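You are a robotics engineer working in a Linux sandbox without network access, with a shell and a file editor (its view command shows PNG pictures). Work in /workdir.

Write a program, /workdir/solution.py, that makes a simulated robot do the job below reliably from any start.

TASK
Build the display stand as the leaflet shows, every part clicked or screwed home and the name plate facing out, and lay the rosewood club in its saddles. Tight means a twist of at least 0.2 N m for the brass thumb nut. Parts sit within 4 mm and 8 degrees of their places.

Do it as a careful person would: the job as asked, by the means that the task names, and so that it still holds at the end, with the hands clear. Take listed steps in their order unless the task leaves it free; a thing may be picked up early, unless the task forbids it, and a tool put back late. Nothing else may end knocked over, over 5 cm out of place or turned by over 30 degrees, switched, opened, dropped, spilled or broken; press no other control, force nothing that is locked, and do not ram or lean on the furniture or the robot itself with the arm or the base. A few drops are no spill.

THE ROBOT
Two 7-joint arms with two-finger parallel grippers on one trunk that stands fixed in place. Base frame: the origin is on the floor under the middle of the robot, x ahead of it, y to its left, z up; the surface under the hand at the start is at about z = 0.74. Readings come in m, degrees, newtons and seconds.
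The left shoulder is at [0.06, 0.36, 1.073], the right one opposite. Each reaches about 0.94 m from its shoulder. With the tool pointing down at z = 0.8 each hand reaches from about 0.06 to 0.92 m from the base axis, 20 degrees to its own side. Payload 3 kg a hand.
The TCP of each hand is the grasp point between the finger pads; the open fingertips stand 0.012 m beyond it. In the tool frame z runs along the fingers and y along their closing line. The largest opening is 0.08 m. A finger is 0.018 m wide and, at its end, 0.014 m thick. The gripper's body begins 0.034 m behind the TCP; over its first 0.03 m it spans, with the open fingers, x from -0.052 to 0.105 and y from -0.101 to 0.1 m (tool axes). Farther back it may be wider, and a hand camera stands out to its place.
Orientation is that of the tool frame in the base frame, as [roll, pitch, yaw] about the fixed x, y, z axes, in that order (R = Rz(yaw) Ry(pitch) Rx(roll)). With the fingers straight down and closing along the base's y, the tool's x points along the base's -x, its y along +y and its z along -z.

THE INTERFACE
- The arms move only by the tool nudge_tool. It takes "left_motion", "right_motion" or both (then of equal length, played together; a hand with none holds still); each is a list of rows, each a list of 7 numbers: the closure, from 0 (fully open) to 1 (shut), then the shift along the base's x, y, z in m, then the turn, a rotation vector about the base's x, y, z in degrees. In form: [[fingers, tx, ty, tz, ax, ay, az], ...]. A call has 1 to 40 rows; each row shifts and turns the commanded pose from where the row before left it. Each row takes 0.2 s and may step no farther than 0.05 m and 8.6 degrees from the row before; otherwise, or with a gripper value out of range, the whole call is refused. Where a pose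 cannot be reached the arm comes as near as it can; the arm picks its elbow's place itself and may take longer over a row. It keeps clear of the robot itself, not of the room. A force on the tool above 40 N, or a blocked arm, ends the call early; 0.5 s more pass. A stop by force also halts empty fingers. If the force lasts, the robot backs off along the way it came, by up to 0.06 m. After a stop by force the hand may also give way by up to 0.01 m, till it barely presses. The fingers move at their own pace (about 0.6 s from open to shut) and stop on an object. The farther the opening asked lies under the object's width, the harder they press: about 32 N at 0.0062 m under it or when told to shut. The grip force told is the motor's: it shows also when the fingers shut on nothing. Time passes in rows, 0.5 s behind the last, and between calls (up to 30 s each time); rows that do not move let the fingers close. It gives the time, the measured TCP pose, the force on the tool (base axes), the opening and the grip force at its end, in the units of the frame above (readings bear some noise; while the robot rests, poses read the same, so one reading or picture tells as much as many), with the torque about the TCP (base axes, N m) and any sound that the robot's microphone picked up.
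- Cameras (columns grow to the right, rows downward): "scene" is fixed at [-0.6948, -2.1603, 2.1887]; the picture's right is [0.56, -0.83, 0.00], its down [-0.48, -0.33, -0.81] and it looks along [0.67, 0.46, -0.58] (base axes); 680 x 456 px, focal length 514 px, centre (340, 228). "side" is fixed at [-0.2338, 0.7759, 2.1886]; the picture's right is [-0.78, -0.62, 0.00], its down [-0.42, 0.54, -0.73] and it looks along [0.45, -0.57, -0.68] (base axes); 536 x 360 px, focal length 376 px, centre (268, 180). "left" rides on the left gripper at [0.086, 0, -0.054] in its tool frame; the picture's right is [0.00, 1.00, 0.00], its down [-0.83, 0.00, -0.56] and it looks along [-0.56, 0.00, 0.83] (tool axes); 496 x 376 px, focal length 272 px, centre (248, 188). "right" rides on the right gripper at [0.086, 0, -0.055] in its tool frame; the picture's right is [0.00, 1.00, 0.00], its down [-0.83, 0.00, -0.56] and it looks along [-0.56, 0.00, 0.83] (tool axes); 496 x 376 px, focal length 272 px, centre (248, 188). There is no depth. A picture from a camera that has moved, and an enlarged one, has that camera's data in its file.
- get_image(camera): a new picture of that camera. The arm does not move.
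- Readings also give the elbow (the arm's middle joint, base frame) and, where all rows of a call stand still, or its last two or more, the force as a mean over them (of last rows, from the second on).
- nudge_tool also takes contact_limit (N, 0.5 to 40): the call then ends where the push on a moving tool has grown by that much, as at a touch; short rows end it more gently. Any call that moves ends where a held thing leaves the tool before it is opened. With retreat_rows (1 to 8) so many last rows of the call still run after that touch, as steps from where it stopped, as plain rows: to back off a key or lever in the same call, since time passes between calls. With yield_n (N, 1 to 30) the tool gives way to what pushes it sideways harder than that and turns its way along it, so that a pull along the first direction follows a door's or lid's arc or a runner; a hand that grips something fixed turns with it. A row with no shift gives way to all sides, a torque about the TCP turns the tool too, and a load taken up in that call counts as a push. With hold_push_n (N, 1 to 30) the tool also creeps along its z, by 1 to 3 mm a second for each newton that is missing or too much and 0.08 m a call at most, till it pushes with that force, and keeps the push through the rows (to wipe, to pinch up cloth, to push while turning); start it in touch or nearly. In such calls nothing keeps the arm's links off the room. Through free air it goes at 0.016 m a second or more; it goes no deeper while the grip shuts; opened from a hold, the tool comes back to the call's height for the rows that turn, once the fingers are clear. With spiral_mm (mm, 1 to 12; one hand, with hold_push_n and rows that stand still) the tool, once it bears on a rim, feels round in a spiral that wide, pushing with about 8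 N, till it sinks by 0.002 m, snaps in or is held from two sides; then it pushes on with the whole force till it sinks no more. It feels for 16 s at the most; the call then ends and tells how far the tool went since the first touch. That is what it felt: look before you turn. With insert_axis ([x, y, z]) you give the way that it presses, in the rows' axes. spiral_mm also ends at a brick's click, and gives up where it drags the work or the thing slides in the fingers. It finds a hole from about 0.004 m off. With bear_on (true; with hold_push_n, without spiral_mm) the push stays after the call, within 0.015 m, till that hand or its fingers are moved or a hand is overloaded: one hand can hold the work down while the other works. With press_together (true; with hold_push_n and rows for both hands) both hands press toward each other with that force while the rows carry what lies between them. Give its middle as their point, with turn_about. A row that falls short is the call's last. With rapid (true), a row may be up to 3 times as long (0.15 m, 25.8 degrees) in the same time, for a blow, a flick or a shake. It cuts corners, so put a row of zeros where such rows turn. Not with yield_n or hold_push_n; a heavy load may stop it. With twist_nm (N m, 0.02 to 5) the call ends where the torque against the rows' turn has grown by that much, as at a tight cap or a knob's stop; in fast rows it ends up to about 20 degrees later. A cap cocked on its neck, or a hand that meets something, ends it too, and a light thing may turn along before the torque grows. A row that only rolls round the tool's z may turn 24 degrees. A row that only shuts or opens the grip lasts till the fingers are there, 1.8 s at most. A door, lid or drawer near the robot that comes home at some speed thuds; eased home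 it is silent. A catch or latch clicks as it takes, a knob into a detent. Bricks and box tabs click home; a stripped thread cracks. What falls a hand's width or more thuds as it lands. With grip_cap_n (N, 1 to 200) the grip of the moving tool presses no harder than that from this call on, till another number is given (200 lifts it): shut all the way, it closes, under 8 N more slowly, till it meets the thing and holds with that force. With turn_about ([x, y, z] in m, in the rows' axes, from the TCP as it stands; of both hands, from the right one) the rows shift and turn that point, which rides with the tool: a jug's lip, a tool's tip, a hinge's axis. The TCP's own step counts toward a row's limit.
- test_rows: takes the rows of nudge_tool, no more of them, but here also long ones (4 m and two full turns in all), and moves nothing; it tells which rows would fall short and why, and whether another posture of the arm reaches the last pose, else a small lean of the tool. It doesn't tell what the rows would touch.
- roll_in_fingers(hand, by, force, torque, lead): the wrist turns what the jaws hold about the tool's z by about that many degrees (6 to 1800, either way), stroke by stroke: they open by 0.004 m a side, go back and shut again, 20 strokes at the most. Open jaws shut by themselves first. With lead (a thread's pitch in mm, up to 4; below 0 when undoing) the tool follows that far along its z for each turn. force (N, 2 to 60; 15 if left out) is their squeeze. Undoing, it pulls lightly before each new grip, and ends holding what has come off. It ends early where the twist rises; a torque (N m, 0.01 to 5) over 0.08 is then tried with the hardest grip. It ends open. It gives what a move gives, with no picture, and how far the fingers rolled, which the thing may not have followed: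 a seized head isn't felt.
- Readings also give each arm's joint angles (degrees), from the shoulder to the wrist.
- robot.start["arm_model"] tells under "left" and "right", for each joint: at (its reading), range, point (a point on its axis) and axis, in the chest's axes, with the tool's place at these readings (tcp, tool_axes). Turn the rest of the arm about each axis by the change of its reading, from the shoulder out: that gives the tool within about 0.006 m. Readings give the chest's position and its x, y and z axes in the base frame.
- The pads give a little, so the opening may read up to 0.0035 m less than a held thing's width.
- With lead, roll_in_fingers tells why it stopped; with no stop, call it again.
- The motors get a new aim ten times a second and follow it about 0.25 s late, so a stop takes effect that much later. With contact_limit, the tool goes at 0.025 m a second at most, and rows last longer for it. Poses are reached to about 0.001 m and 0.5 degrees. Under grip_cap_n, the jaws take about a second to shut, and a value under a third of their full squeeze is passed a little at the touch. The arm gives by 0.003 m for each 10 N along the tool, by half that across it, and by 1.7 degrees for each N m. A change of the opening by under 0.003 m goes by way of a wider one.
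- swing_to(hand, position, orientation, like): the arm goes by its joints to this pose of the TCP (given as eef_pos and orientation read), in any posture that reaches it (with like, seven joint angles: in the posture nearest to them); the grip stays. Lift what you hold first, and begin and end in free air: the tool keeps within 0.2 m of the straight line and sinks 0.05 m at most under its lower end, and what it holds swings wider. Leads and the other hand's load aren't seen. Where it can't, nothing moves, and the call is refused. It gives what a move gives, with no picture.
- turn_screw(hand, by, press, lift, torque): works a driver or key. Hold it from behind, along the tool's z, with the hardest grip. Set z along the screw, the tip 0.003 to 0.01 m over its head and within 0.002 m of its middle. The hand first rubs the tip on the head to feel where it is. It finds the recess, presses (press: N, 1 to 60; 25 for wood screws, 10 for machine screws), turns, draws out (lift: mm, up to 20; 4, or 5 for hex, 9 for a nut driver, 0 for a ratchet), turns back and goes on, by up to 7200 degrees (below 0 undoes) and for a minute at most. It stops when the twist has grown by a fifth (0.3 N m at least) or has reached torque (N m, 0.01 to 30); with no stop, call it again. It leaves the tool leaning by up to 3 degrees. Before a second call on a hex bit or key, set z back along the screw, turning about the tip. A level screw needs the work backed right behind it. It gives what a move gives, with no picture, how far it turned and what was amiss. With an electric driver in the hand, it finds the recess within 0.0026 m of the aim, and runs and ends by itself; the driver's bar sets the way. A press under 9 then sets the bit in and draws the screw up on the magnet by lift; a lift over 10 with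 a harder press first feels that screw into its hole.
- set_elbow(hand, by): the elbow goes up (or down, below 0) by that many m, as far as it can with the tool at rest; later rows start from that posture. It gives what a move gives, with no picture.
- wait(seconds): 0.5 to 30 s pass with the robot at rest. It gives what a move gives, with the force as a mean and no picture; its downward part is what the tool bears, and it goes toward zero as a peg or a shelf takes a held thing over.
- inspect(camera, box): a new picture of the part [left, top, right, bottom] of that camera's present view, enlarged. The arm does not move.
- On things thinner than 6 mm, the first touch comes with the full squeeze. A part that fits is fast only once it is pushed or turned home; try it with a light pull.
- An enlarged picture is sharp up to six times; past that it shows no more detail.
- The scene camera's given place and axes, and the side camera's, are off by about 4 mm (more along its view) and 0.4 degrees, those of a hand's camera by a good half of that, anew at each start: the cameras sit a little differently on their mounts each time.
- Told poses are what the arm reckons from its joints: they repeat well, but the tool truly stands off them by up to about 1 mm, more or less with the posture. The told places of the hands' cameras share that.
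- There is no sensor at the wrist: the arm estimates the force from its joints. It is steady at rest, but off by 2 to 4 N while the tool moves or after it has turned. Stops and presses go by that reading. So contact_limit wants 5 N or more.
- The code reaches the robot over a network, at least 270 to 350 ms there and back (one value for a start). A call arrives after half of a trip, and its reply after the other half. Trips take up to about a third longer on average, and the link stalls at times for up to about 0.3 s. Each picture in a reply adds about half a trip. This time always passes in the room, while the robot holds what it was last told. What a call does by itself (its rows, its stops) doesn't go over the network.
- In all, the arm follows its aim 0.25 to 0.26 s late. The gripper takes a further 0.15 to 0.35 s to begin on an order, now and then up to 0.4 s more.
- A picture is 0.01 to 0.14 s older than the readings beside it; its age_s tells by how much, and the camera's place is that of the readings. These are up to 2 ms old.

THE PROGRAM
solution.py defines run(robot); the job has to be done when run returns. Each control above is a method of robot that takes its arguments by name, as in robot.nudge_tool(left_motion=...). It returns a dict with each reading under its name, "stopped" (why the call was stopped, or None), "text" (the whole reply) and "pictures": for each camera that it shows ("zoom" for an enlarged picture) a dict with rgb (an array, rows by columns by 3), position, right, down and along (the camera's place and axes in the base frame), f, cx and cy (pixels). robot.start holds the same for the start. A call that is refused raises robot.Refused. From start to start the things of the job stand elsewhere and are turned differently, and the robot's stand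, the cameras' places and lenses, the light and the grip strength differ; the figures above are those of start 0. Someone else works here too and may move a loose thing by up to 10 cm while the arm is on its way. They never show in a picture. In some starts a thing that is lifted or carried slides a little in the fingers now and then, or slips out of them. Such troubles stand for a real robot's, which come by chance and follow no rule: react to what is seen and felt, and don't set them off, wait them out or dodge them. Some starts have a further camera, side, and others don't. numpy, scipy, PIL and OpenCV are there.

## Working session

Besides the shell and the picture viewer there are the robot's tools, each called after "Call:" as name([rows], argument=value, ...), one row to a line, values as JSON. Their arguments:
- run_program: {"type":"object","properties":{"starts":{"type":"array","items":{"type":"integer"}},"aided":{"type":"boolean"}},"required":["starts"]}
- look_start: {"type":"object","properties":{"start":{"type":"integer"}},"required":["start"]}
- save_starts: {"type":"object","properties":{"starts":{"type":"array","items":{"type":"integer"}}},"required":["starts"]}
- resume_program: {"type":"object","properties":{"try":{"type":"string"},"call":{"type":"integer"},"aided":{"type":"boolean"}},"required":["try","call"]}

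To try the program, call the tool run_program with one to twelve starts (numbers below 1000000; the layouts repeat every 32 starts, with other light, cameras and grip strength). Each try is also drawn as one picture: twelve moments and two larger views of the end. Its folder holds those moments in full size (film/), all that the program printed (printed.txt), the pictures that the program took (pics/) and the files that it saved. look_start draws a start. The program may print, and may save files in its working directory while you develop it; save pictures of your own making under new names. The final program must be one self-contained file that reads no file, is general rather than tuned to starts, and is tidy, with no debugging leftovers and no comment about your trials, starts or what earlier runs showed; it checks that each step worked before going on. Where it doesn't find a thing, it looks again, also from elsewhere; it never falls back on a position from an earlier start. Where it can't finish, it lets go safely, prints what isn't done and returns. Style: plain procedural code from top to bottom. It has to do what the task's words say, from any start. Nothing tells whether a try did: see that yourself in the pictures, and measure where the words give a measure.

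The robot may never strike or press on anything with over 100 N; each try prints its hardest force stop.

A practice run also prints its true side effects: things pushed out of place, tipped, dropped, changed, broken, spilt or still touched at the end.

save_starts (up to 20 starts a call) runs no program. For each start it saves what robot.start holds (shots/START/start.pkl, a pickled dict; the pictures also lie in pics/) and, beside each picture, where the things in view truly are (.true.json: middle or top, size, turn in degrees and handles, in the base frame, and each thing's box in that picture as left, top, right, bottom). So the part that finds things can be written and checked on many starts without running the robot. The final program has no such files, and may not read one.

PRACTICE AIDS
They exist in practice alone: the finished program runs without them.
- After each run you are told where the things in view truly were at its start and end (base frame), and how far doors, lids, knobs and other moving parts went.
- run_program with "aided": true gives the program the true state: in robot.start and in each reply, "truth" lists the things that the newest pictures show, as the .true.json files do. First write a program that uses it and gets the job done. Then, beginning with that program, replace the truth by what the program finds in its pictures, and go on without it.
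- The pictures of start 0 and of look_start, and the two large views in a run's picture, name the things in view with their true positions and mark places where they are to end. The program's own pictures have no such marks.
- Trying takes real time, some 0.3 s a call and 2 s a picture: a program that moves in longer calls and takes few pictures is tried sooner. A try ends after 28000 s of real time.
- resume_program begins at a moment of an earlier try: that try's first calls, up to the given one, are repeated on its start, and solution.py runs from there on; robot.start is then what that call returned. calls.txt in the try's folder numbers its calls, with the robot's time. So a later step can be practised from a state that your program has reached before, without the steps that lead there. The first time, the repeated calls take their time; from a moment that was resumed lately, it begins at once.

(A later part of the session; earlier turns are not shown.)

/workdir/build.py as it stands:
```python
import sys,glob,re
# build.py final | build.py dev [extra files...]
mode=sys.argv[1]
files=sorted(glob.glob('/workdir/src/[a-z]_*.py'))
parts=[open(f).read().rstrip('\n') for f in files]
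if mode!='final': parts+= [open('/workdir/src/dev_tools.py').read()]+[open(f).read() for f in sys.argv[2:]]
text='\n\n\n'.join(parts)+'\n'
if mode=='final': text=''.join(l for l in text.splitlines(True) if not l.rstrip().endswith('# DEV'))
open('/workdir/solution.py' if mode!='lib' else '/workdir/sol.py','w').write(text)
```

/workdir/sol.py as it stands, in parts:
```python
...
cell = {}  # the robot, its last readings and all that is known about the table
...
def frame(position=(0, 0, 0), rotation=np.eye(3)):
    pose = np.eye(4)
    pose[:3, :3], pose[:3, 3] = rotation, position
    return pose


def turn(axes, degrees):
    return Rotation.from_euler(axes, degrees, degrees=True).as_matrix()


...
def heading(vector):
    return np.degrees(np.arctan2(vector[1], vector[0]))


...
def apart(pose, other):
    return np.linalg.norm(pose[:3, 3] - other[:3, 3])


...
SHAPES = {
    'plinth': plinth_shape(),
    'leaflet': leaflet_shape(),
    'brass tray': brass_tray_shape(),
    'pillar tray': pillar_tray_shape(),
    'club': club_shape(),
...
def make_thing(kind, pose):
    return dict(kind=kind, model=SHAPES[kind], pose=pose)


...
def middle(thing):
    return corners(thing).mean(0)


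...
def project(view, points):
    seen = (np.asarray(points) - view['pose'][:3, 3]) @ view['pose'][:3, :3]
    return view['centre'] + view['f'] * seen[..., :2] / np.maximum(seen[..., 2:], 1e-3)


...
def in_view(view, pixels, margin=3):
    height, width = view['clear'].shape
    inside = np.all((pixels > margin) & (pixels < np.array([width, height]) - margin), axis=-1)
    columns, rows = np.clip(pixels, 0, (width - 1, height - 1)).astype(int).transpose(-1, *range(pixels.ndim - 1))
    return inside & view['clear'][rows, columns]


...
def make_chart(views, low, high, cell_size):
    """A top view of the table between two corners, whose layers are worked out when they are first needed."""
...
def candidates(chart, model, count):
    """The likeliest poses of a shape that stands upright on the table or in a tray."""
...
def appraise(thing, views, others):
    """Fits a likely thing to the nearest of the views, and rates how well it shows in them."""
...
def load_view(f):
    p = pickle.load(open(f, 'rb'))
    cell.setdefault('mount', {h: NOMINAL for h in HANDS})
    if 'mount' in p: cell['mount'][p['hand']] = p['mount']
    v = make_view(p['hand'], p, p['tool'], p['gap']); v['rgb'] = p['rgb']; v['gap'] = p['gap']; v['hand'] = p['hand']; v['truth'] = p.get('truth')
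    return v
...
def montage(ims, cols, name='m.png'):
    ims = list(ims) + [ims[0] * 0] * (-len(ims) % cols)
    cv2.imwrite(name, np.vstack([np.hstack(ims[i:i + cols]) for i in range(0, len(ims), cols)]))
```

Call:
run_program(starts=[50,62,41,36])

```text
start 50: the program ran to its end; ended at 1160 s after 404 calls; force stops 0; side effects: none; picture: runs/012_start50/film.png
truly, at the start (base frame, m): walnut plinth middle [0.621, 0.1, 0.764], turned -92.0 degrees; red leather panel middle [0.583, -0.23, 0.755], turned 0.0 degrees; wooden token middle [0.546, 0.621, 0.751], turned -58.0 degrees; silver washer middle [0.565, -0.413, 0.744], turned -175.0 degrees; name plate middle [0.443, 0.452, 0.764], turned -90.0 degrees; silver washer middle [0.759, -0.317, 0.744], turned 174.0 degrees; rosewood club middle [0.441, 0.086, 0.774], turned -90.0 degrees; slim pillar middle [0.673, 0.497, 0.782], turned -90.0 degrees; brass thumb nut middle [0.509, -0.42, 0.748], turned -30.0 degrees; brass thumb nut middle [0.369, -0.323, 0.748], turned 131.0 degrees; silver concho middle [0.432, -0.42, 0.753], turned -137.0 degrees; stout pillar middle [0.673, 0.417, 0.782], turned -90.0 degrees; small saddle middle [0.827, 0.548, 0.752], turned -5.0 degrees; silver concho middle [0.726, -0.428, 0.753], turned 36.0 degrees; large saddle middle [0.645, 0.608, 0.752], turned -57.0 degrees; brass tray middle [0.558, -0.272, 0.747], turned -90.0 degrees
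truly, at the end (base frame, m): walnut plinth middle [0.619, 0.098, 0.764], turned -92.0 degrees; red leather panel middle [0.631, 0.099, 0.768], turned 88.0 degrees; name plate middle [0.575, 0.1, 0.772], turned -92.0 degrees; silver washer middle [0.627, 0.014, 0.776], turned -146.0 degrees; rosewood club middle [0.441, 0.086, 0.774], turned -90.0 degrees; slim pillar middle [0.638, 0.273, 0.79], turned -93.0 degrees; brass thumb nut middle [0.627, 0.013, 0.789], turned -132.0 degrees; stout pillar middle [0.623, -0.077, 0.79], turned -92.0 degrees; silver concho middle [0.572, -0.01, 0.768], turned 33.0 degrees; large saddle middle [0.645, 0.608, 0.752], turned -57.0 degrees; pillar tray middle [0.558, 0.452, 0.748], turned -90.0 degrees
.7401] [ 90. -10.  -0.] [-13.5  -4.5 -14.5 160.9 -10.9  33.  -18.9]
      look small saddle v114 share 0.27 rating 0.27 moved [-0.2  2.4  0. ] [-0.   0.   0.5]
      look small saddle v115 share 0.23 rating 0.23 moved [ 1.3 -2.9 -0. ] [-0.   0.  -1.6]
    look_for small saddle [ 0.3486 -0.5234  0.758 ] [(array([ 0.3769, -0.5107,  0.747 ]), (0.37, 0.55, array([  0.1121,   0.1009, 174.1957], dtype=float32)))]
  plan right stage 0.46 [ 0.3769 -0.5107  0.747 ] [  1. -10.  -0.] [ 0.387  -0.053   0.7401] [ 90. -10.  -0.] [-10.5  33.7  -5.5  84.3   1.9  67.  -16.2]
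      look small saddle v121 share 0.26 rating 0.26 moved [-11.2   2.4   0. ] [-0.   0.  -0.3]
  plan right stage 0.46 [ 0.3746 -0.5219  0.747 ] [  0. -10.  -0.] [ 0.387  -0.053   0.7401] [ 90. -10.  -0.] [-13.7  -3.1 -11.2 159.1  -8.5  33.1 -17.6]
      look small saddle v122 share 0.29 rating 0.29 moved [-1.2  7.4  0. ] [-0.   0.  -0.2]
  plan right stage 0.46 [ 0.3672 -0.5231  0.747 ] [  0. -10.  -0.] [ 0.387  -0.053   0.7401] [ 90. -10.  -0.] [-14.5  -2.6 -12.  158.6  -9.7  33.3 -18.2]
      look small saddle v123 share 0.29 rating 0.21 moved [-0.4  1.4  0. ] [-0.   0.  -0.1]
    look_for small saddle [ 0.3672 -0.5231  0.7592] [(array([ 0.377 , -0.5116,  0.746 ]), (0.39, 0.59, array([  0.1141,   0.1023, 168.5415], dtype=float32)))]
  plan right stage 0.46 [ 0.377  -0.5116  0.746 ] [ -0. -10.  -0.] [ 0.387  -0.053   0.7401] [ 90. -10.  -0.] [-11.7  33.8  -4.   83.9   1.2  67.4 -15.3]
      look small saddle v129 share 0.27 rating 0.27 moved [-10.5   2.4   0. ] [-0.   0.   0.2]
  plan right stage 0.46 [ 0.3747 -0.5221  0.746 ] [  0. -10.  -0.] [ 0.387  -0.053   0.7401] [ 90. -10.  -0.] [-15.1  -3.   -9.7 159.1  -9.2  32.8 -16.9]
      look small saddle v130 share 0.28 rating 0.28 moved [-1.1  7.3  0. ] [-0.   0.  -0.2]
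  plan right stage 0.46 [ 0.3673 -0.5232  0.746 ] [  0. -10.  -0.] [ 0.387  -0.053   0.7401] [ 90. -10.  -0.] [-15.9  -2.5 -10.6 158.4  -9.   33.3 -18.7]
      look small saddle v131 share 0.28 rating 0.28 moved [-0.2 -4.3 -0. ] [ 0.  0. -0.]
      look small saddle v132 share 0.27 rating 0.27 moved [1.1 2.5 0. ] [0.  0.  0.1]
  plan right stage 0.4 [ 0.3692 -0.5223  0.746 ] [ 0. -0. -0.] [0.387  0.003  0.7401] [90. -0.  0.] [-17.3  17.1  -8.9 156.8  -5.7  15.3 -20.6]
      look small saddle v133 share 0.28 rating 0.28 moved [-0.8 -0.9  0. ] [ 0.   0.  -0.1]
      look small saddle v134 share 0.25 rating 0.25 moved [0.8 3.9 0. ] [0.  0.  0.2]
Not done: small saddle, large saddle, club

start 62: the program ran to its end; ended at 1112 s after 382 calls; force stops 0; side effects: none; picture: runs/012_start62/film.png
truly, at the start (base frame, m): walnut plinth middle [0.6, -0.007, 0.764], turned -87.0 degrees; red leather panel middle [0.583, -0.33, 0.755], turned 0.0 degrees; wooden token middle [0.376, 0.147, 0.751], turned 84.0 degrees; silver washer middle [0.469, -0.514, 0.744], turned 153.0 degrees; silver washer middle [0.808, -0.456, 0.744], turned -153.0 degrees; rosewood club middle [0.458, -0.01, 0.774], turned -90.0 degrees; slim pillar middle [0.48, 0.387, 0.781], turned -58.0 degrees; brass thumb nut middle [0.692, -0.534, 0.748], turned 68.0 degrees; brass thumb nut middle [0.761, -0.338, 0.748], turned 62.0 degrees; silver concho middle [0.567, -0.514, 0.753], turned -149.0 degrees; stout pillar middle [0.561, 0.475, 0.777], turned 102.0 degrees; small saddle middle [0.65, 0.526, 0.752], turned -135.0 degrees; silver concho middle [0.372, -0.201, 0.753], turned -153.0 degrees; large saddle middle [0.573, 0.32, 0.756], turned -90.0 degrees; brass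 tray middle [0.558, -0.372, 0.747], turned -90.0 degrees; pillar tray middle [0.558, 0.352, 0.748], turned -90.0 degrees
truly, at the end (base frame, m): walnut plinth middle [0.598, -0.007, 0.764], turned -88.0 degrees; red leather panel middle [0.61, -0.007, 0.768], turned 92.0 degrees; wooden token middle [0.61, -0.007, 0.775], turned 59.0 degrees; silver washer middle [0.613, -0.091, 0.776], turned -162.0 degrees; name plate middle [0.554, -0.009, 0.772], turned -88.0 degrees; rosewood club middle [0.606, 0.012, 0.866], turned -88.0 degrees; slim pillar middle [0.605, 0.168, 0.79], turned -88.0 degrees; brass thumb nut middle [0.612, -0.092, 0.789], turned -27.0 degrees; silver concho middle [0.559, -0.119, 0.768], turned -133.0 degrees; stout pillar middle [0.614, -0.182, 0.79], turned 92.0 degrees; small saddle middle [0.605, 0.168, 0.832], turned -88.0 degrees; large saddle middle [0.614, -0.182, 0.832], turned -89.0 degrees; brass tray middle [0.558, -0.372, 0.747], turned -90.0 degrees; pillar tray middle [0.558, 0.352, 0.748], turned -90.0 degrees
w 5 (left hand): TOUCH
    pressed [ 0.4  0.1 -0.3]
      stand plinth v111 share 0.69 rating 0.69 moved [-0.3  0.1  0.3] [-0.   0.2  0.1]
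      seated small saddle v112 share 0.94 rating 0.94 moved [-0.   0.2 -0.8] [ 0.4 -0.  -0.1]
STEP large saddle (175, 12, 55) 1041.2
  plan left final 0.33 [0.573  0.3195 0.7444] [-0.  0.  0.] [ 0.6147 -0.1824  0.8191] [ 2. -0.  0.] [ -8.2  26.1  27.7 120.3 -18.8  38.5  33.5]
      look large saddle v113 share 0.94 rating 0.94 moved [-0.3 -0.  -0. ] [-0.  0.  0.]
      look large saddle v114 share 0.91 rating 0.91 moved [ 0.2 -0.1 -0.2] [-0. -0.  0.]
      held large saddle v115 share 0.91 rating 0.91 moved [0.6 0.  0.1] [0.1 0.  0.1]
      stand plinth v115 share 0.70 rating 0.70 moved [ 0.2  0.3 -0.2] [ 0.  -0.3 -0.1]
      held large saddle v117 share 0.89 rating 0.89 moved [ 0.   0.  -0.1] [-0.1  0.  -0. ]
      stand plinth v117 share 0.68 rating 0.68 moved [ 0.1 -0.5  0.2] [-0.1 -0.1 -0. ]
    1069.0 nudge l contac=6 [ 613.7 -182.3  836.1] F [-0.6  0.3 -0.2] gap 55.6 | heard: snap stopped in row 8 (left hand): TOUCH
    lowered -0.7 [ 0.3  0.2 -0.7]
    1071.0 nudge l contac=14 [ 613.7 -182.3  836. ] F [-0.2 -0.3 -0.3] gap 55.6 | stopped in row 6 (left hand): TOUCH
    pressed [ 0.3  0.2 -0.8]
      stand plinth v118 share 0.77 rating 0.77 moved [0.1 0.2 0.1] [-0.  -0.1 -0. ]
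      seated large saddle v119 share 0.94 rating 0.94 moved [ 0.2  0.  -0.8] [ 0.3  0.1 -0.1]
STEP club (-23.5, 8.5, 68) 1074.7
  plan left final 0.0 [ 0.4578 -0.0094  0.7404] [-90.   0.  -0.] [0.6055 0.0159 0.8326] [-89.   0.  -0.] [ 30.   59.9  24.9  60.2 -23.7  64.6  55.2]
      look club v120 share 0.83 rating 0.83 moved [ 0.6  0.1 -0.1] [ 0.   0.  -0.4]
      look club v121 share 0.74 rating 0.74 moved [-3.9 -0.6 -0.1] [0.  0.  0.2]
      held club v122 share 0.74 rating 0.74 moved [0.2 0.2 0.2] [0.1 0.3 0.1]
      stand plinth v122 share 0.36 rating 0.36 moved [-0.4  0.3 -0.4] [0.2 0.3 0.1]
      held club v124 share 0.77 rating 0.77 moved [-0.   0.3  0.2] [ 0.1 -0.4 -0.3]
      stand plinth v124 share 0.49 rating 0.49 moved [ 0.5  0.  -0.1] [-0.  -0.   0.1]
    1103.3 nudge l contac=6 [628.  -78.1 849.5] F [ 0.8  0.  -2.5] gap 32.9 | stopped in row 9 (left hand): TOUCH
    lowered 1.4 [0.  0.1 1.4]
    pressed [0.  0.1 1.4]
      stand plinth v125 share 0.67 rating 0.67 moved [-0.3  0.2  0.4] [ 0.   0.  -0.1]
      seated club v126 share 0.70 rating 0.70 moved [-0.2 -0.2  0.1] [-0.1 -0.3  0. ]
The stand is built and the club is on it.

start 41: the program ran to its end; ended at 1457 s after 576 calls; force stops 0; side effects: none; picture: runs/012_start41/film.png
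truly, at the start (base frame, m): walnut plinth middle [0.659, 0.011, 0.764], turned -95.0 degrees; red leather panel middle [0.633, -0.33, 0.755], turned 0.0 degrees; wooden token middle [0.583, 0.509, 0.751], turned -150.0 degrees; silver washer middle [0.821, -0.338, 0.744], turned 13.0 degrees; name plate middle [0.493, 0.352, 0.764], turned -90.0 degrees; silver washer middle [0.626, -0.41, 0.748], turned -18.0 degrees; rosewood club middle [0.5, -0.017, 0.774], turned -90.0 degrees; slim pillar middle [0.794, 0.233, 0.777], turned -98.0 degrees; brass thumb nut middle [0.507, -0.499, 0.748], turned -93.0 degrees; brass thumb nut middle [0.484, -0.326, 0.752], turned 57.0 degrees; silver concho middle [0.626, -0.506, 0.753], turned -105.0 degrees; stout pillar middle [0.429, 0.334, 0.778], turned 68.0 degrees; small saddle middle [0.829, 0.389, 0.752], turned 55.0 degrees; silver concho middle [0.777, -0.496, 0.753], turned 31.0 degrees; large saddle middle [0.701, 0.523, 0.752], turned -100.0 degrees; brass tray middle [0.608, -0.372, 0.747], turned -90.0 degrees
truly, at the end (base frame, m): walnut plinth middle [0.658, 0.01, 0.764], turned -95.0 degrees; red leather panel middle [0.67, 0.01, 0.768], turned 85.0 degrees; wooden token middle [0.671, 0.009, 0.775], turned 160.0 degrees; silver washer middle [0.663, -0.075, 0.776], turned 38.0 degrees; name plate middle [0.614, 0.014, 0.772], turned -95.0 degrees; silver washer middle [0.676, 0.094, 0.776], turned 22.0 degrees; rosewood club middle [0.671, 0.03, 0.866], turned -95.0 degrees; slim pillar middle [0.684, 0.184, 0.79], turned -95.0 degrees; brass thumb nut middle [0.677, 0.094, 0.789], turned 168.0 degrees; brass thumb nut middle [0.663, -0.075, 0.789], turned -61.0 degrees; silver concho middle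 [0.607, -0.096, 0.768], turned -94.0 degrees; stout pillar middle [0.655, -0.165, 0.79], turned -95.0 degrees; small saddle middle [0.684, 0.184, 0.832], turned -95.0 degrees; silver concho middle [0.625, 0.123, 0.768], turned 132.0 degrees; large saddle middle [0.655, -0.165, 0.832], turned -95.0 degrees; brass tray middle [0.608, -0.372, 0.747], turned -90.0 degrees
  -0.3  0.2] [ 0.1 -0.3  0. ]
    1348.5 nudge r contac=6 [ 511.  -107.   757.3] F [-1.9  0.7 -2. ] gap 33.0 | stopped in row 7 (right hand): TOUCH
  plan right final 0.3 [ 0.4915 -0.012   0.7403] [90. -0. -8.] [0.6684 0.0333 0.8329] [85. -0. -8.] [ -2.9  30.6  31.9 127.  -40.8  38.7 -28.6]
      look club v158 share 0.90 rating 0.90 moved [2.4 0.5 0. ] [ 0.  0. -0.]
      look club v159 share 0.89 rating 0.89 moved [-1.8  0.3 -0. ] [-0.   0.  -0.2]
      held club v160 share 0.00 rating 0.00 moved [0. 0. 0.] [-0.  0.  0.]
      stand plinth v160 share 0.28 rating 0.28 moved [ 0.4  0.9 -0.5] [ 0.2  0.2 -0.2]
      held club v161 share 0.00 rating 0.00 moved [0. 0. 0.] [-0.  0.  0.]
    1383.4 nudge r contac=6 [ 511.  -108.1  761.5] F [-0.4  1.1 -2.9] gap 33.2 | stopped in row 6 (right hand): TOUCH
  plan right final 0.4 [ 0.4908 -0.0134  0.7403] [90. -0. -8.] [0.6684 0.0333 0.8329] [85. -0. -8.] [ -3.2  26.6  27.6 134.5 -46.1  20.1 -25.7]
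      look club v162 share 0.92 rating 0.92 moved [-1.2  1.1 -0. ] [-0.   0.  -0.1]
      look club v163 share 0.88 rating 0.88 moved [2.3 0.4 0. ] [ 0.  -0.  -0.1]
      held club v164 share 0.00 rating 0.00 moved [ 0. -0.  0.] [-0. -0. -0.]
      stand plinth v164 share 0.29 rating 0.29 moved [ 0.3  0.8 -0.2] [ 0.1  0.2 -0.3]
      held club v165 share 0.00 rating 0.00 moved [0. 0. 0.] [ 0. -0.  0.]
    1417.8 nudge r contac=6 [ 512.4 -107.4  761.5] F [-0.6 -0.8 -4.1] gap 33.4 | stopped in row 6 (right hand): TOUCH
  plan right final 0.35 [ 0.4908 -0.0126  0.7403] [90. -0. -8.] [0.6684 0.0333 0.8329] [85. -0. -8.] [ -3.2  26.7  27.8 134.1 -46.8  20.7 -25. ]
      look club v166 share 0.91 rating 0.91 moved [-1.7  2.4 -0. ] [-0.  0.  0.]
      look club v167 share 0.90 rating 0.90 moved [-1.   0.1 -0.1] [-0.   0.  -0.1]
      held club v168 share 0.00 rating 0.00 moved [0. 0. 0.] [ 0. -0.  0.]
      stand plinth v168 share 0.31 rating 0.31 moved [ 0.5  0.7 -0.4] [ 0.1  0.2 -0.3]
      held club v170 share 0.00 rating 0.00 moved [ 0. -0.  0.] [0. 0. 0.]
      stand plinth v170 share 0.32 rating 0.32 moved [-0.1  0.2 -0.3] [-0.1  0.  -0.1]
    1447.9 nudge r contac=6 [681.8 -64.2 853.6] F [ 0.3  0.2 -3. ] gap 33.0 | stopped in row 10 (right hand): TOUCH
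    lowered 0.8 [ 0.1 -0.4  0.8]
    pressed [ 0.1 -0.4  0.8]
      stand plinth v171 share 0.58 rating 0.58 moved [-0.3 -0.5  0.4] [0.1 0.  0.2]
      seated club v172 share 0.82 rating 0.82 moved [-0.2  1.8  0.9] [ 0.1 -0.1 -0.2]
The stand is built and the club is on it.

start 36: the program ran to its end; ended at 1013 s after 376 calls; force stops 0; side effects: none; picture: runs/012_start36/film.png
truly, at the start (base frame, m): walnut plinth middle [0.658, 0.031, 0.764], turned -91.0 degrees; red leather panel middle [0.633, -0.28, 0.755], turned 0.0 degrees; wooden token middle [0.545, 0.425, 0.755], turned -10.0 degrees; silver washer middle [0.778, -0.21, 0.744], turned 49.0 degrees; name plate middle [0.502, 0.415, 0.764], turned -94.0 degrees; silver washer middle [0.659, -0.457, 0.744], turned 21.0 degrees; rosewood club middle [0.485, 0.042, 0.774], turned -91.0 degrees; slim pillar middle [0.762, 0.573, 0.777], turned -22.0 degrees; brass thumb nut middle [0.733, -0.375, 0.752], turned -34.0 degrees; brass thumb nut middle [0.723, -0.465, 0.748], turned -83.0 degrees; stout pillar middle [0.773, 0.276, 0.777], turned 82.0 degrees; small saddle middle [0.772, 0.169, 0.752], turned 15.0 degrees; silver concho middle [0.567, -0.456, 0.753], turned 115.0 degrees; large saddle middle [0.63, 0.373, 0.756], turned -94.0 degrees; brass tray middle [0.608, -0.322, 0.747], turned -90.0 degrees; pillar tray middle [0.617, 0.406, 0.748], turned -94.0 degrees
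truly, at the end (base frame, m): walnut plinth middle [0.658, 0.03, 0.764], turned -91.0 degrees; red leather panel middle [0.67, 0.03, 0.768], turned 88.0 degrees; wooden token middle [0.671, 0.03, 0.775], turned -56.0 degrees; silver washer middle [0.668, -0.055, 0.776], turned 60.0 degrees; name plate middle [0.614, 0.031, 0.772], turned -92.0 degrees; silver washer middle [0.672, 0.115, 0.776], turned -55.0 degrees; rosewood club middle [0.667, 0.051, 0.866], turned -91.0 degrees; slim pillar middle [0.674, 0.205, 0.79], turned 88.0 degrees; brass thumb nut middle [0.668, -0.055, 0.789], turned 180.0 degrees; silver concho middle [0.613, -0.079, 0.768], turned -106.0 degrees; stout pillar middle [0.665, -0.145, 0.79], turned 89.0 degrees; small saddle middle [0.674, 0.205, 0.832], turned -91.0 degrees; large saddle middle [0.665, -0.145, 0.832], turned 88.0 degrees; pillar tray middle [0.617, 0.406, 0.748], turned -94.0 degrees
 TOUCH
    pressed [-0.2  0.   0.1]
      stand plinth v111 share 0.62 rating 0.62 moved [-0.3 -0.2  0.1] [ 0.1  0.2 -0.1]
      seated small saddle v112 share 0.86 rating 0.86 moved [-0.  -0.1 -0.5] [-0.4  0.   0. ]
STEP large saddle (175, 12, 55) 934.9
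  plan left final 0.53 [0.6289 0.373  0.7443] [-184.   10.   -0.] [ 0.6645 -0.1455  0.8183] [-2. 10.  0.] [-15.5  37.2  35.  104.8 -38.1  51.9 -51.3]
      look large saddle v113 share 0.87 rating 0.87 moved [-0.2 -0.2 -0.4] [-0.  -0.  -0.1]
      look large saddle v114 share 0.86 rating 0.86 moved [ 0.1 -0.  -0.2] [ 0. -0. -0.]
      held large saddle v115 share 0.83 rating 0.83 moved [-0.1  0.4 -0.2] [ 0.1  0.1 -0.1]
      stand plinth v115 share 0.68 rating 0.68 moved [0.3 0.7 0.9] [-0.2 -0.2 -0.3]
      held large saddle v117 share 0.79 rating 0.79 moved [-0.  -0.  -0.1] [-0.   0.   0.1]
      stand plinth v117 share 0.66 rating 0.66 moved [-0.3  0.4 -0.2] [-0.2  0.1  0. ]
    968.8 nudge l contac=6 [ 664.4 -145.4  837.1] F [ 1.1  0.1 -2. ] gap 55.4 | heard: snap stopped in row 8 (left hand): TOUCH
    lowered -0.5 [-0.   0.  -0.5]
    971.0 nudge l contac=14 [ 664.4 -145.4  837.1] F [ 0.1  0.5 -0.5] gap 55.4 | stopped in row 6 (left hand): TOUCH
    pressed [-0.   0.  -0.5]
      stand plinth v118 share 0.71 rating 0.71 moved [-0.  -0.3 -0.3] [ 0.  -0.2 -0.1]
      seated large saddle v119 share 0.87 rating 0.87 moved [ 0.2  0.6 -0.6] [0.4 0.3 0.2]
STEP club (-23.5, 8.5, 68) 974.4
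  plan left final 0.02 [0.485  0.0425 0.7403] [-91.   0.  -0.] [0.6675 0.0532 0.8321] [-92.   0.  -0.] [ 33.8  55.1  11.   67.3 -19.1  51.9  48.7]
      look club v120 share 0.78 rating 0.78 moved [ 0.1 -0.2 -0.1] [ 0.   0.  -0.5]
      look club v121 share 0.79 rating 0.79 moved [-1.6 -0.  -0.1] [0.  0.  0.1]
      held club v122 share 0.89 rating 0.89 moved [ 0.1  0.8 -0.1] [-0.1  0.2  0. ]
      stand plinth v122 share 0.31 rating 0.31 moved [ 0.3 -0.8 -0.2] [0.2 0.2 0.4]
      held club v124 share 0.85 rating 0.85 moved [-0.1  0.1 -0.1] [-0.  -0.5 -0.2]
      stand plinth v124 share 0.43 rating 0.43 moved [-0.   0.4 -0.4] [-0.   0.  -0.1]
    1003.6 nudge l contac=6 [684.7 -44.3 848.4] F [ 0.5 -0.5 -1.4] gap 33.2 | stopped in row 10 (left hand): TOUCH
    lowered 1.9 [ 0.7 -0.2  1.9]
    pressed [ 0.7 -0.2  1.9]
      stand plinth v125 share 0.65 rating 0.65 moved [-0.1  0.2  0.6] [ 0.1 -0.1 -0.1]
      seated club v126 share 0.75 rating 0.75 moved [0.8 0.1 0.1] [-0.4  0.2  0.1]
The stand is built and the club is on it.
```

```bash
cd /workdir; sed -n 1,75p runs/012_start50/printed.txt | cut -c1-200; echo ...; awk '/STEP small/,0' runs/012_start50/printed.txt | head -12 | cut -c1-230
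```

```text
table 0.7401025198054876 top (array([ 0.332, -0.556], dtype=float32), array([1.184, 0.744], dtype=float32))
    plinth [621.4 100.  764.1] -91.7 (0.71, 0.91)
    club [441.5  86.7 740.1] -90.1 (0.84, 1.01)
    panel [ 582.2 -230.3  751.1] 0.0 (0.78, 0.83)
    leaflet [879.2 -25.9 740.1] -93.4 (0.71, 0.78)
    brass tray [ 556.9 -272.5  740.1] -90.0 (0.53, 0.72)
    pillar tray [559.  452.6 740.1] -89.7 (0.59, 0.63)
    plate [443.4 452.6 744.1] -90.1 (0.94, 1.07)
    nut [ 508.  -420.   740.1] -0.0 (0.6, 0.95)
    nut [ 368.7 -323.1  740.1] -0.0 (0.63, 0.93)
    stout pillar [673.5 417.  744.1] 89.5 (0.7, 0.91)
    washer [ 564.  -413.   740.1] -0.0 (0.83, 0.91)
    concho [ 725.1 -427.7  740.1] -0.0 (0.66, 0.9)
    washer [ 758.5 -316.7  740.1] -0.0 (0.83, 0.9)
    concho [ 431.5 -419.4  740.1] -0.0 (0.63, 0.89)
    slim pillar [673.6 497.  744.1] 89.8 (0.63, 0.86)
    token [545.4 621.6 740.1] 0.0 (0.68, 0.85)
    large saddle [645.1 608.7 740.1] 123.3 (0.44, 0.68)
    small saddle [ 376.9 -511.6  745.9] 90.3 (0.37, 0.6)
STEP panel (0, 12, 0) 97.6
  plan right final 0.0 [ 0.5822 -0.2303  0.7511] [ 0. -0.  0.] [0.6334 0.0997 0.7641] [88.  0. -0.] [-60.4 -26.5  21.7 152.   12.   53.5 -48. ]
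      look panel v25 share 0.91 rating 0.91 moved [ 0.1  0.5 -0. ] [ 0.  -0.  -0.2]
      look panel v26 share 0.84 rating 0.84 moved [ 0.3 -0.2 -0.3] [-0.   0.   0.1]
      held panel v27 share 0.77 rating 0.77 moved [ 0.2 -0.3 -0.1] [-0.3 -0.2 -0.1]
      stand plinth v27 share 0.38 rating 0.38 moved [ 0.1 -1.7  0.2] [ 0.  -0.1 -0.2]
      held panel v29 share 0.83 rating 0.83 moved [ 0.3  0.  -0.1] [0.  0.2 0. ]
      stand plinth v29 share 0.66 rating 0.66 moved [-0.2  1.1 -1.2] [0.  0.  0.3]
    156.0 nudge r contac=6 [633.2  99.8 777.1] F [0.3 0.5 0.2] gap 51.4 | stopped in row 16 (right hand): TOUCH
    lowered 0.3 [0.2 0.2 0.3]
    158.1 nudge r contac=14 [633.3 100.2 777.1] F [ 0.  -0.3 -0.8] gap 51.4 | stopped in row 6 (right hand): TOUCH
    pressed [0.3 0.6 0.3]
      stand plinth v30 share 0.71 rating 0.71 moved [ 0.5 -0.1  0.3] [-0. -0. -0.]
      seated panel v31 share 0.93 rating 0.93 moved [0.6 0.2 0.1] [ 0.3 -0.2  0.1]
STEP washer (85, 12, 8) 161.3
  plan right final 0.0 [ 0.564  -0.413   0.7401] [45. -0. -0.] [0.6302 0.0144 0.7716] [73. -0. -0.] [  8.2  66.2  45.   74.3 -48.7  59.4 -27.8]
      look washer v32 share 0.80 rating 0.80 moved [ 0.7 -0.1 -0. ] [-0. -0. -0.]
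      look washer v33 share 0.93 rating 0.93 moved [-0.2  0.1 -0.1] [-0.  0. -0.]
    182.6 nudge r  [ 595.4 -214.2  850.2] F [-1.   0.8 -2.7] gap 0.0 | heard: thud stopped in row 9 (right hand): the held thing left the tool
    SLIPPED washer [ 0.5954 -0.2142  0.8502] 0.0
    look_for washer [ 0.5954 -0.2142  0.8502] [(array([ 0.5662, -0.3819,  0.74  ]), (0.84, 0.92, array([  0.0941,   0.0104, 118.7652], dtype=float32)))]
  plan right final 0.0 [ 0.7585 -0.3167  0.7401] [30. -0. -0.] [0.6302 0.0144 0.7716] [73. -0. -0.] [-47.9 -25.4   9.2 152.3   4.8  52.9 -42.4]
      look washer v39 share 0.79 rating 0.77 moved [ 0.4 -0.1 -0. ] [-0.  0. -0.]
      look washer v40 share 0.82 rating 0.74 moved [-0.1 -0.1 -0.3] [-0.  0. -0.]
      held washer v41 share 0.80 rating 0.80 moved [ 0.4  0.6 -0. ] [ 0.   0.6 -0. ]
      stand plinth v41 share 0.66 rating 0.66 moved [-0.4 -0.7  0.3] [-0.1  0.1  0.1]
      held washer v43 share 0.85 rating 0.85 moved [ 0. -0. -0.] [-0.  -0.4  0. ]
      stand plinth v43 share 0.73 rating 0.73 moved [-0.2  0.6 -0.5] [ 0.2 -0.  -0.1]
    236.0 nudge r contac=6 [630.   14.8 784.7] F [-0.3 -0.5  0.5] gap 34.8 | stopped in row 12 (right hand): TOUCH
    lowered 0.6 [-0.  -0.1  0.6]
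    237.9 nudge r contac=14 [630.   14.8 784.6] F [-0.3 -0.2  0.8] gap 34.8 | stopped in row 5 (right hand): TOUCH
    pressed [-0.  -0.1  0.5]
      stand plinth v44 share 0.80 rating 0.80 moved [-0.  -0.   0.3] [-0.1 -0.  -0. ]
      seated washer v45 share 0.78 rating 0.78 moved [ 0.1 -0.1  0.5] [ 0.1  0.  -0. ]
STEP washer (-85, 12, 8) 241.3
  plan right final 0.11 [ 0.5662 -0.3819  0.7401] [90. 10.  0.] [0.6353 0.1849 0.7715] [88. 10. -0.] [  6.9  49.8  30.6  93.7 -33.   45.2 -20.9]
      look washer v46 share 0.88 rating 0.88 moved [ 0.8 -0.6  0. ] [ 0.  0. -0.]
      look washer v47 share 0.90 rating 0.90 moved [ 0. -0. -0.] [ 0. -0.  0.]
      held washer v48 share 0.75 rating 0.75 moved [-0.2 -0.6  0.3] [-0.3 -0.  -0. ]
      stand plinth v48 share 0.68 rating 0.68 moved [-0.1 -0.1 -0.1] [ 0.1  0.  -0.1]
      held washer v50 share 0.88 rating 0.88 moved [ 0.1  0.1 -0.1] [ 0.2 -0.1 -0. ]
      stand plinth v50 share 0.66 rating 0.66 moved [ 0.3 -0.1 -0.3] [-0.1 -0.   0.1]
    272.8 nudge r contac=6 [634.9 184.3 786.7] F [ 0.1  0.1 -0.7] gap 34.7 | stopped in row 13 (right hand): TOUCH
    lowered 1.1 [-0.  -0.2  1.1]
    274.9 nudge r contac=14 [635.2 184.4 786.6] F [-0.1  0.3 -0.7] gap 34.7 | stopped in row 6 (right hand): TOUCH
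    pressed [ 0.3 -0.1  1. ]
      stand plinth v51 share 0.73 rating 0.73 moved [-0.3 -0.  -0.1] [-0.1  0.1 -0. ]
      seated washer v52 share 0.81 rating 0.81 moved [-0.6  0.6  0.4] [ 0.2  0.  -0. ]
STEP nut (85, 12, 17) 278.3
  plan right final 0.0 [ 0.508  -0.42    0.7401] [30.  0.  0.] [0.6298 0.015  0.78  ] [73.  0. -0.] [ 22.7  67.6  32.5  62.  -28.9  51.2 -36. ]
      look nut v53 share 0.85 rating 0.85 moved [ 0.8 -0.   0. ] [-0.  0. -0.]
      look nut v54 share 0.80 rating 0.80 moved [0.  0.2 0.1] [ 0. -0. -0.]
      held nut v55 share 0.83 rating 0.83 moved [ 0.2 -0.2  0.2] [-0.2 -0.6 -0. ]
      stand plinth v55 share 0.66 rating 0.66 moved [0.  0.  0.8] [-0.1 -0.   0.1]
      held nut v57 share 0.83 rating 0.83 moved [-0.6 -0.2  0.5] [-0.  -0.3 -0. ]
      stand plinth v57 share 0.74 rating 0.74 moved [ 0.1  0.4 -0.4] [ 0.1 -0.  -0.1]
...
STEP small saddle (-175, 12, 55) 1040.7
  plan right stage 0.46 [ 0.3769 -0.5116  0.7459] [  0. -10.  -0.] [ 0.387  -0.053   0.7401] [ 90. -10.  -0.] [-19.4 -26.3 -19.1 152.1 -10.7  53.5 -30.1]
      look small saddle v109 share 0.27 rating 0.27 moved [-10.7   2.1   0. ] [-0.   0.  -0.1]
  plan right stage 0.46 [ 0.3749 -0.5224  0.7459] [  0. -10.  -0.] [ 0.387  -0.053   0.7401] [ 90. -10.  -0.] [-12.8  -3.  -12.3 159.1  -8.6  33.1 -17.5]
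      look small saddle v110 share 0.28 rating 0.28 moved [-1.   7.4  0. ] [-0.  0. -0.]
  plan right stage 0.46 [ 0.3675 -0.5234  0.7459] [  0. -10.  -0.] [ 0.387  -0.053   0.7401] [ 90. -10.  -0.] [-13.5  -2.5 -13.  158.3  -9.7  33.5 -18.4]
      look small saddle v111 share 0.29 rating 0.29 moved [-0.1  1.4  0. ] [-0.   0.  -0.2]
      look small saddle v112 share 0.29 rating 0.29 moved [ 1.   8.1 -0.1] [0.  0.  0.7]
  plan right stage 0.46 [ 0.358  -0.5225  0.7458] [  1. -10.  -0.] [ 0.387  -0.053   0.7401] [ 90. -10.  -0.] [-13.7  10.6 -12.9 158.5  -6.9  20.3 -19.9]
      look small saddle v113 share 0.31 rating 0.31 moved [-0.7  7.1  0. ] [ 0.  0. -1.]
  plan right stage 0.46 [ 0.351  -0.5232  0.7458] [ -0. -10.  -0.] [ 0.387  -0.053   0.7401] [ 90. -10.  -0.] [-13.5  -4.5 -14.5 160.9 -10.9  33.  -18.9]
      look small saddle v114 share 0.27 rating 0.27 moved [-0.2  2.4  0. ] [-0.   0.   0.5]
```

View /workdir/runs/012_start62/film.png

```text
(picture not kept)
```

```bash
cd /workdir; cat > t8.py <<'E'
from sol import *
import glob,sys
def run_views(R,ns): return [dict(load_view(f'{R}/v{n:03d}.pkl'),n=n) for n in ns]
if __name__=='__main__':
    cell.update(table=0.74,things=[])
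    V=[v for v in run_views('runs/012_start50',range(1,25)) if v['f']<300]
    th=make_thing('small saddle',frame((0.827,0.548,0.74),turn('z',-5)))
    vs=sorted([v for v in V if in_view(v,project(v,middle(th)[None]))[0]],key=lambda v:apart(v['pose'],th['pose']))
    print([v['n'] for v in vs]); ims=[]
    for v in vs[:6]:
        u=project(v,middle(th)).astype(int); im=np.pad(v['rgb'][:,:,::-1],((60,60),(60,60),(0,0)))[u[1]:u[1]+120,u[0]:u[0]+120]; ims.append(cv2.resize(im,None,fx=2.5,fy=2.5))
    montage(ims,6)
    chart=make_chart(V,(0.33,-0.56),(1.18,0.74),0.002)
    for p,sc in candidates(chart,SHAPES['small saddle'],14):
        t=make_thing('small saddle',p); r=appraise(t,V,[]); print(p[:3,3],round(heading(p[:3,0])),round(sc,2),round(r,2),cell['seen'])
    print(appraise(th,V,[]),th['pose'][:3,3],cell['seen'])
E
python build.py lib; python t8.py; grep -h "SLIPPED\|look_for\|test \|refused\|out of reach" runs/012_*/printed.txt | cut -c1-330 | sort | uniq -c | sort -rn | head -20
```

```text
[24, 23, 9]
[ 0.378 -0.524  0.74 ] 90 0.42 0.44 [  0.1194   0.1029 170.1719]
[ 0.378 -0.512  0.744] 90 0.39 0.48 [  0.1147   0.1017 173.9227]
[0.58  0.302 0.74 ] 180 0.38 0.42 [  0.1651   0.0762 105.7505]
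[ 0.364 -0.51   0.74 ] 180 0.37 0.29 [  0.1258   0.1086 167.2194]
[ 0.432 -0.396  0.74 ] 180 0.37 0.32 [  0.126    0.1176 164.5789]
[0.378 0.05  0.74 ] 90 0.36 0.34 [  0.0622   0.1093 206.5278]
[ 0.376 -0.49   0.74 ] 102 0.34 0.29 [  0.119    0.1021 173.635 ]
[0.378 0.062 0.744] 90 0.33 0.38 [  0.0614   0.1091 206.7996]
[0.398 0.354 0.74 ] 78 0.33 0.26 [  0.1291   0.1261 174.0471]
[ 0.378 -0.444  0.744] 90 0.32 0.37 [  0.1188   0.1047 172.7635]
[ 0.422 -0.086  0.74 ] 90 0.32 0.3 [  0.1235   0.1168 150.3656]
[ 0.376 -0.424  0.74 ] 96 0.32 0.19 [  0.1248   0.1161 168.7382]
[ 0.364 -0.374  0.744] 180 0.32 0.33 [  0.1141   0.1125 180.4068]
[0.38  0.214 0.744] 90 0.32 0.32 [  0.1044   0.1241 190.9585]
0.5782102834271288 [0.8281 0.5477 0.74  ] [  0.2277   0.1568 102.1763]
      1     look_for washer [ 0.5954 -0.2142  0.8502] [(array([ 0.5662, -0.3819,  0.74  ]), (0.84, 0.92, array([  0.0941,   0.0104, 118.7652], dtype=float32)))]
      1     look_for small saddle [ 0.3672 -0.5231  0.7592] [(array([ 0.377 , -0.5116,  0.746 ]), (0.39, 0.59, array([  0.1141,   0.1023, 168.5415], dtype=float32)))]
      1     look_for small saddle [ 0.3486 -0.5234  0.758 ] [(array([ 0.3769, -0.5107,  0.747 ]), (0.37, 0.55, array([  0.1121,   0.1009, 174.1957], dtype=float32)))]
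      1     SLIPPED washer [ 0.5954 -0.2142  0.8502] 0.0
```

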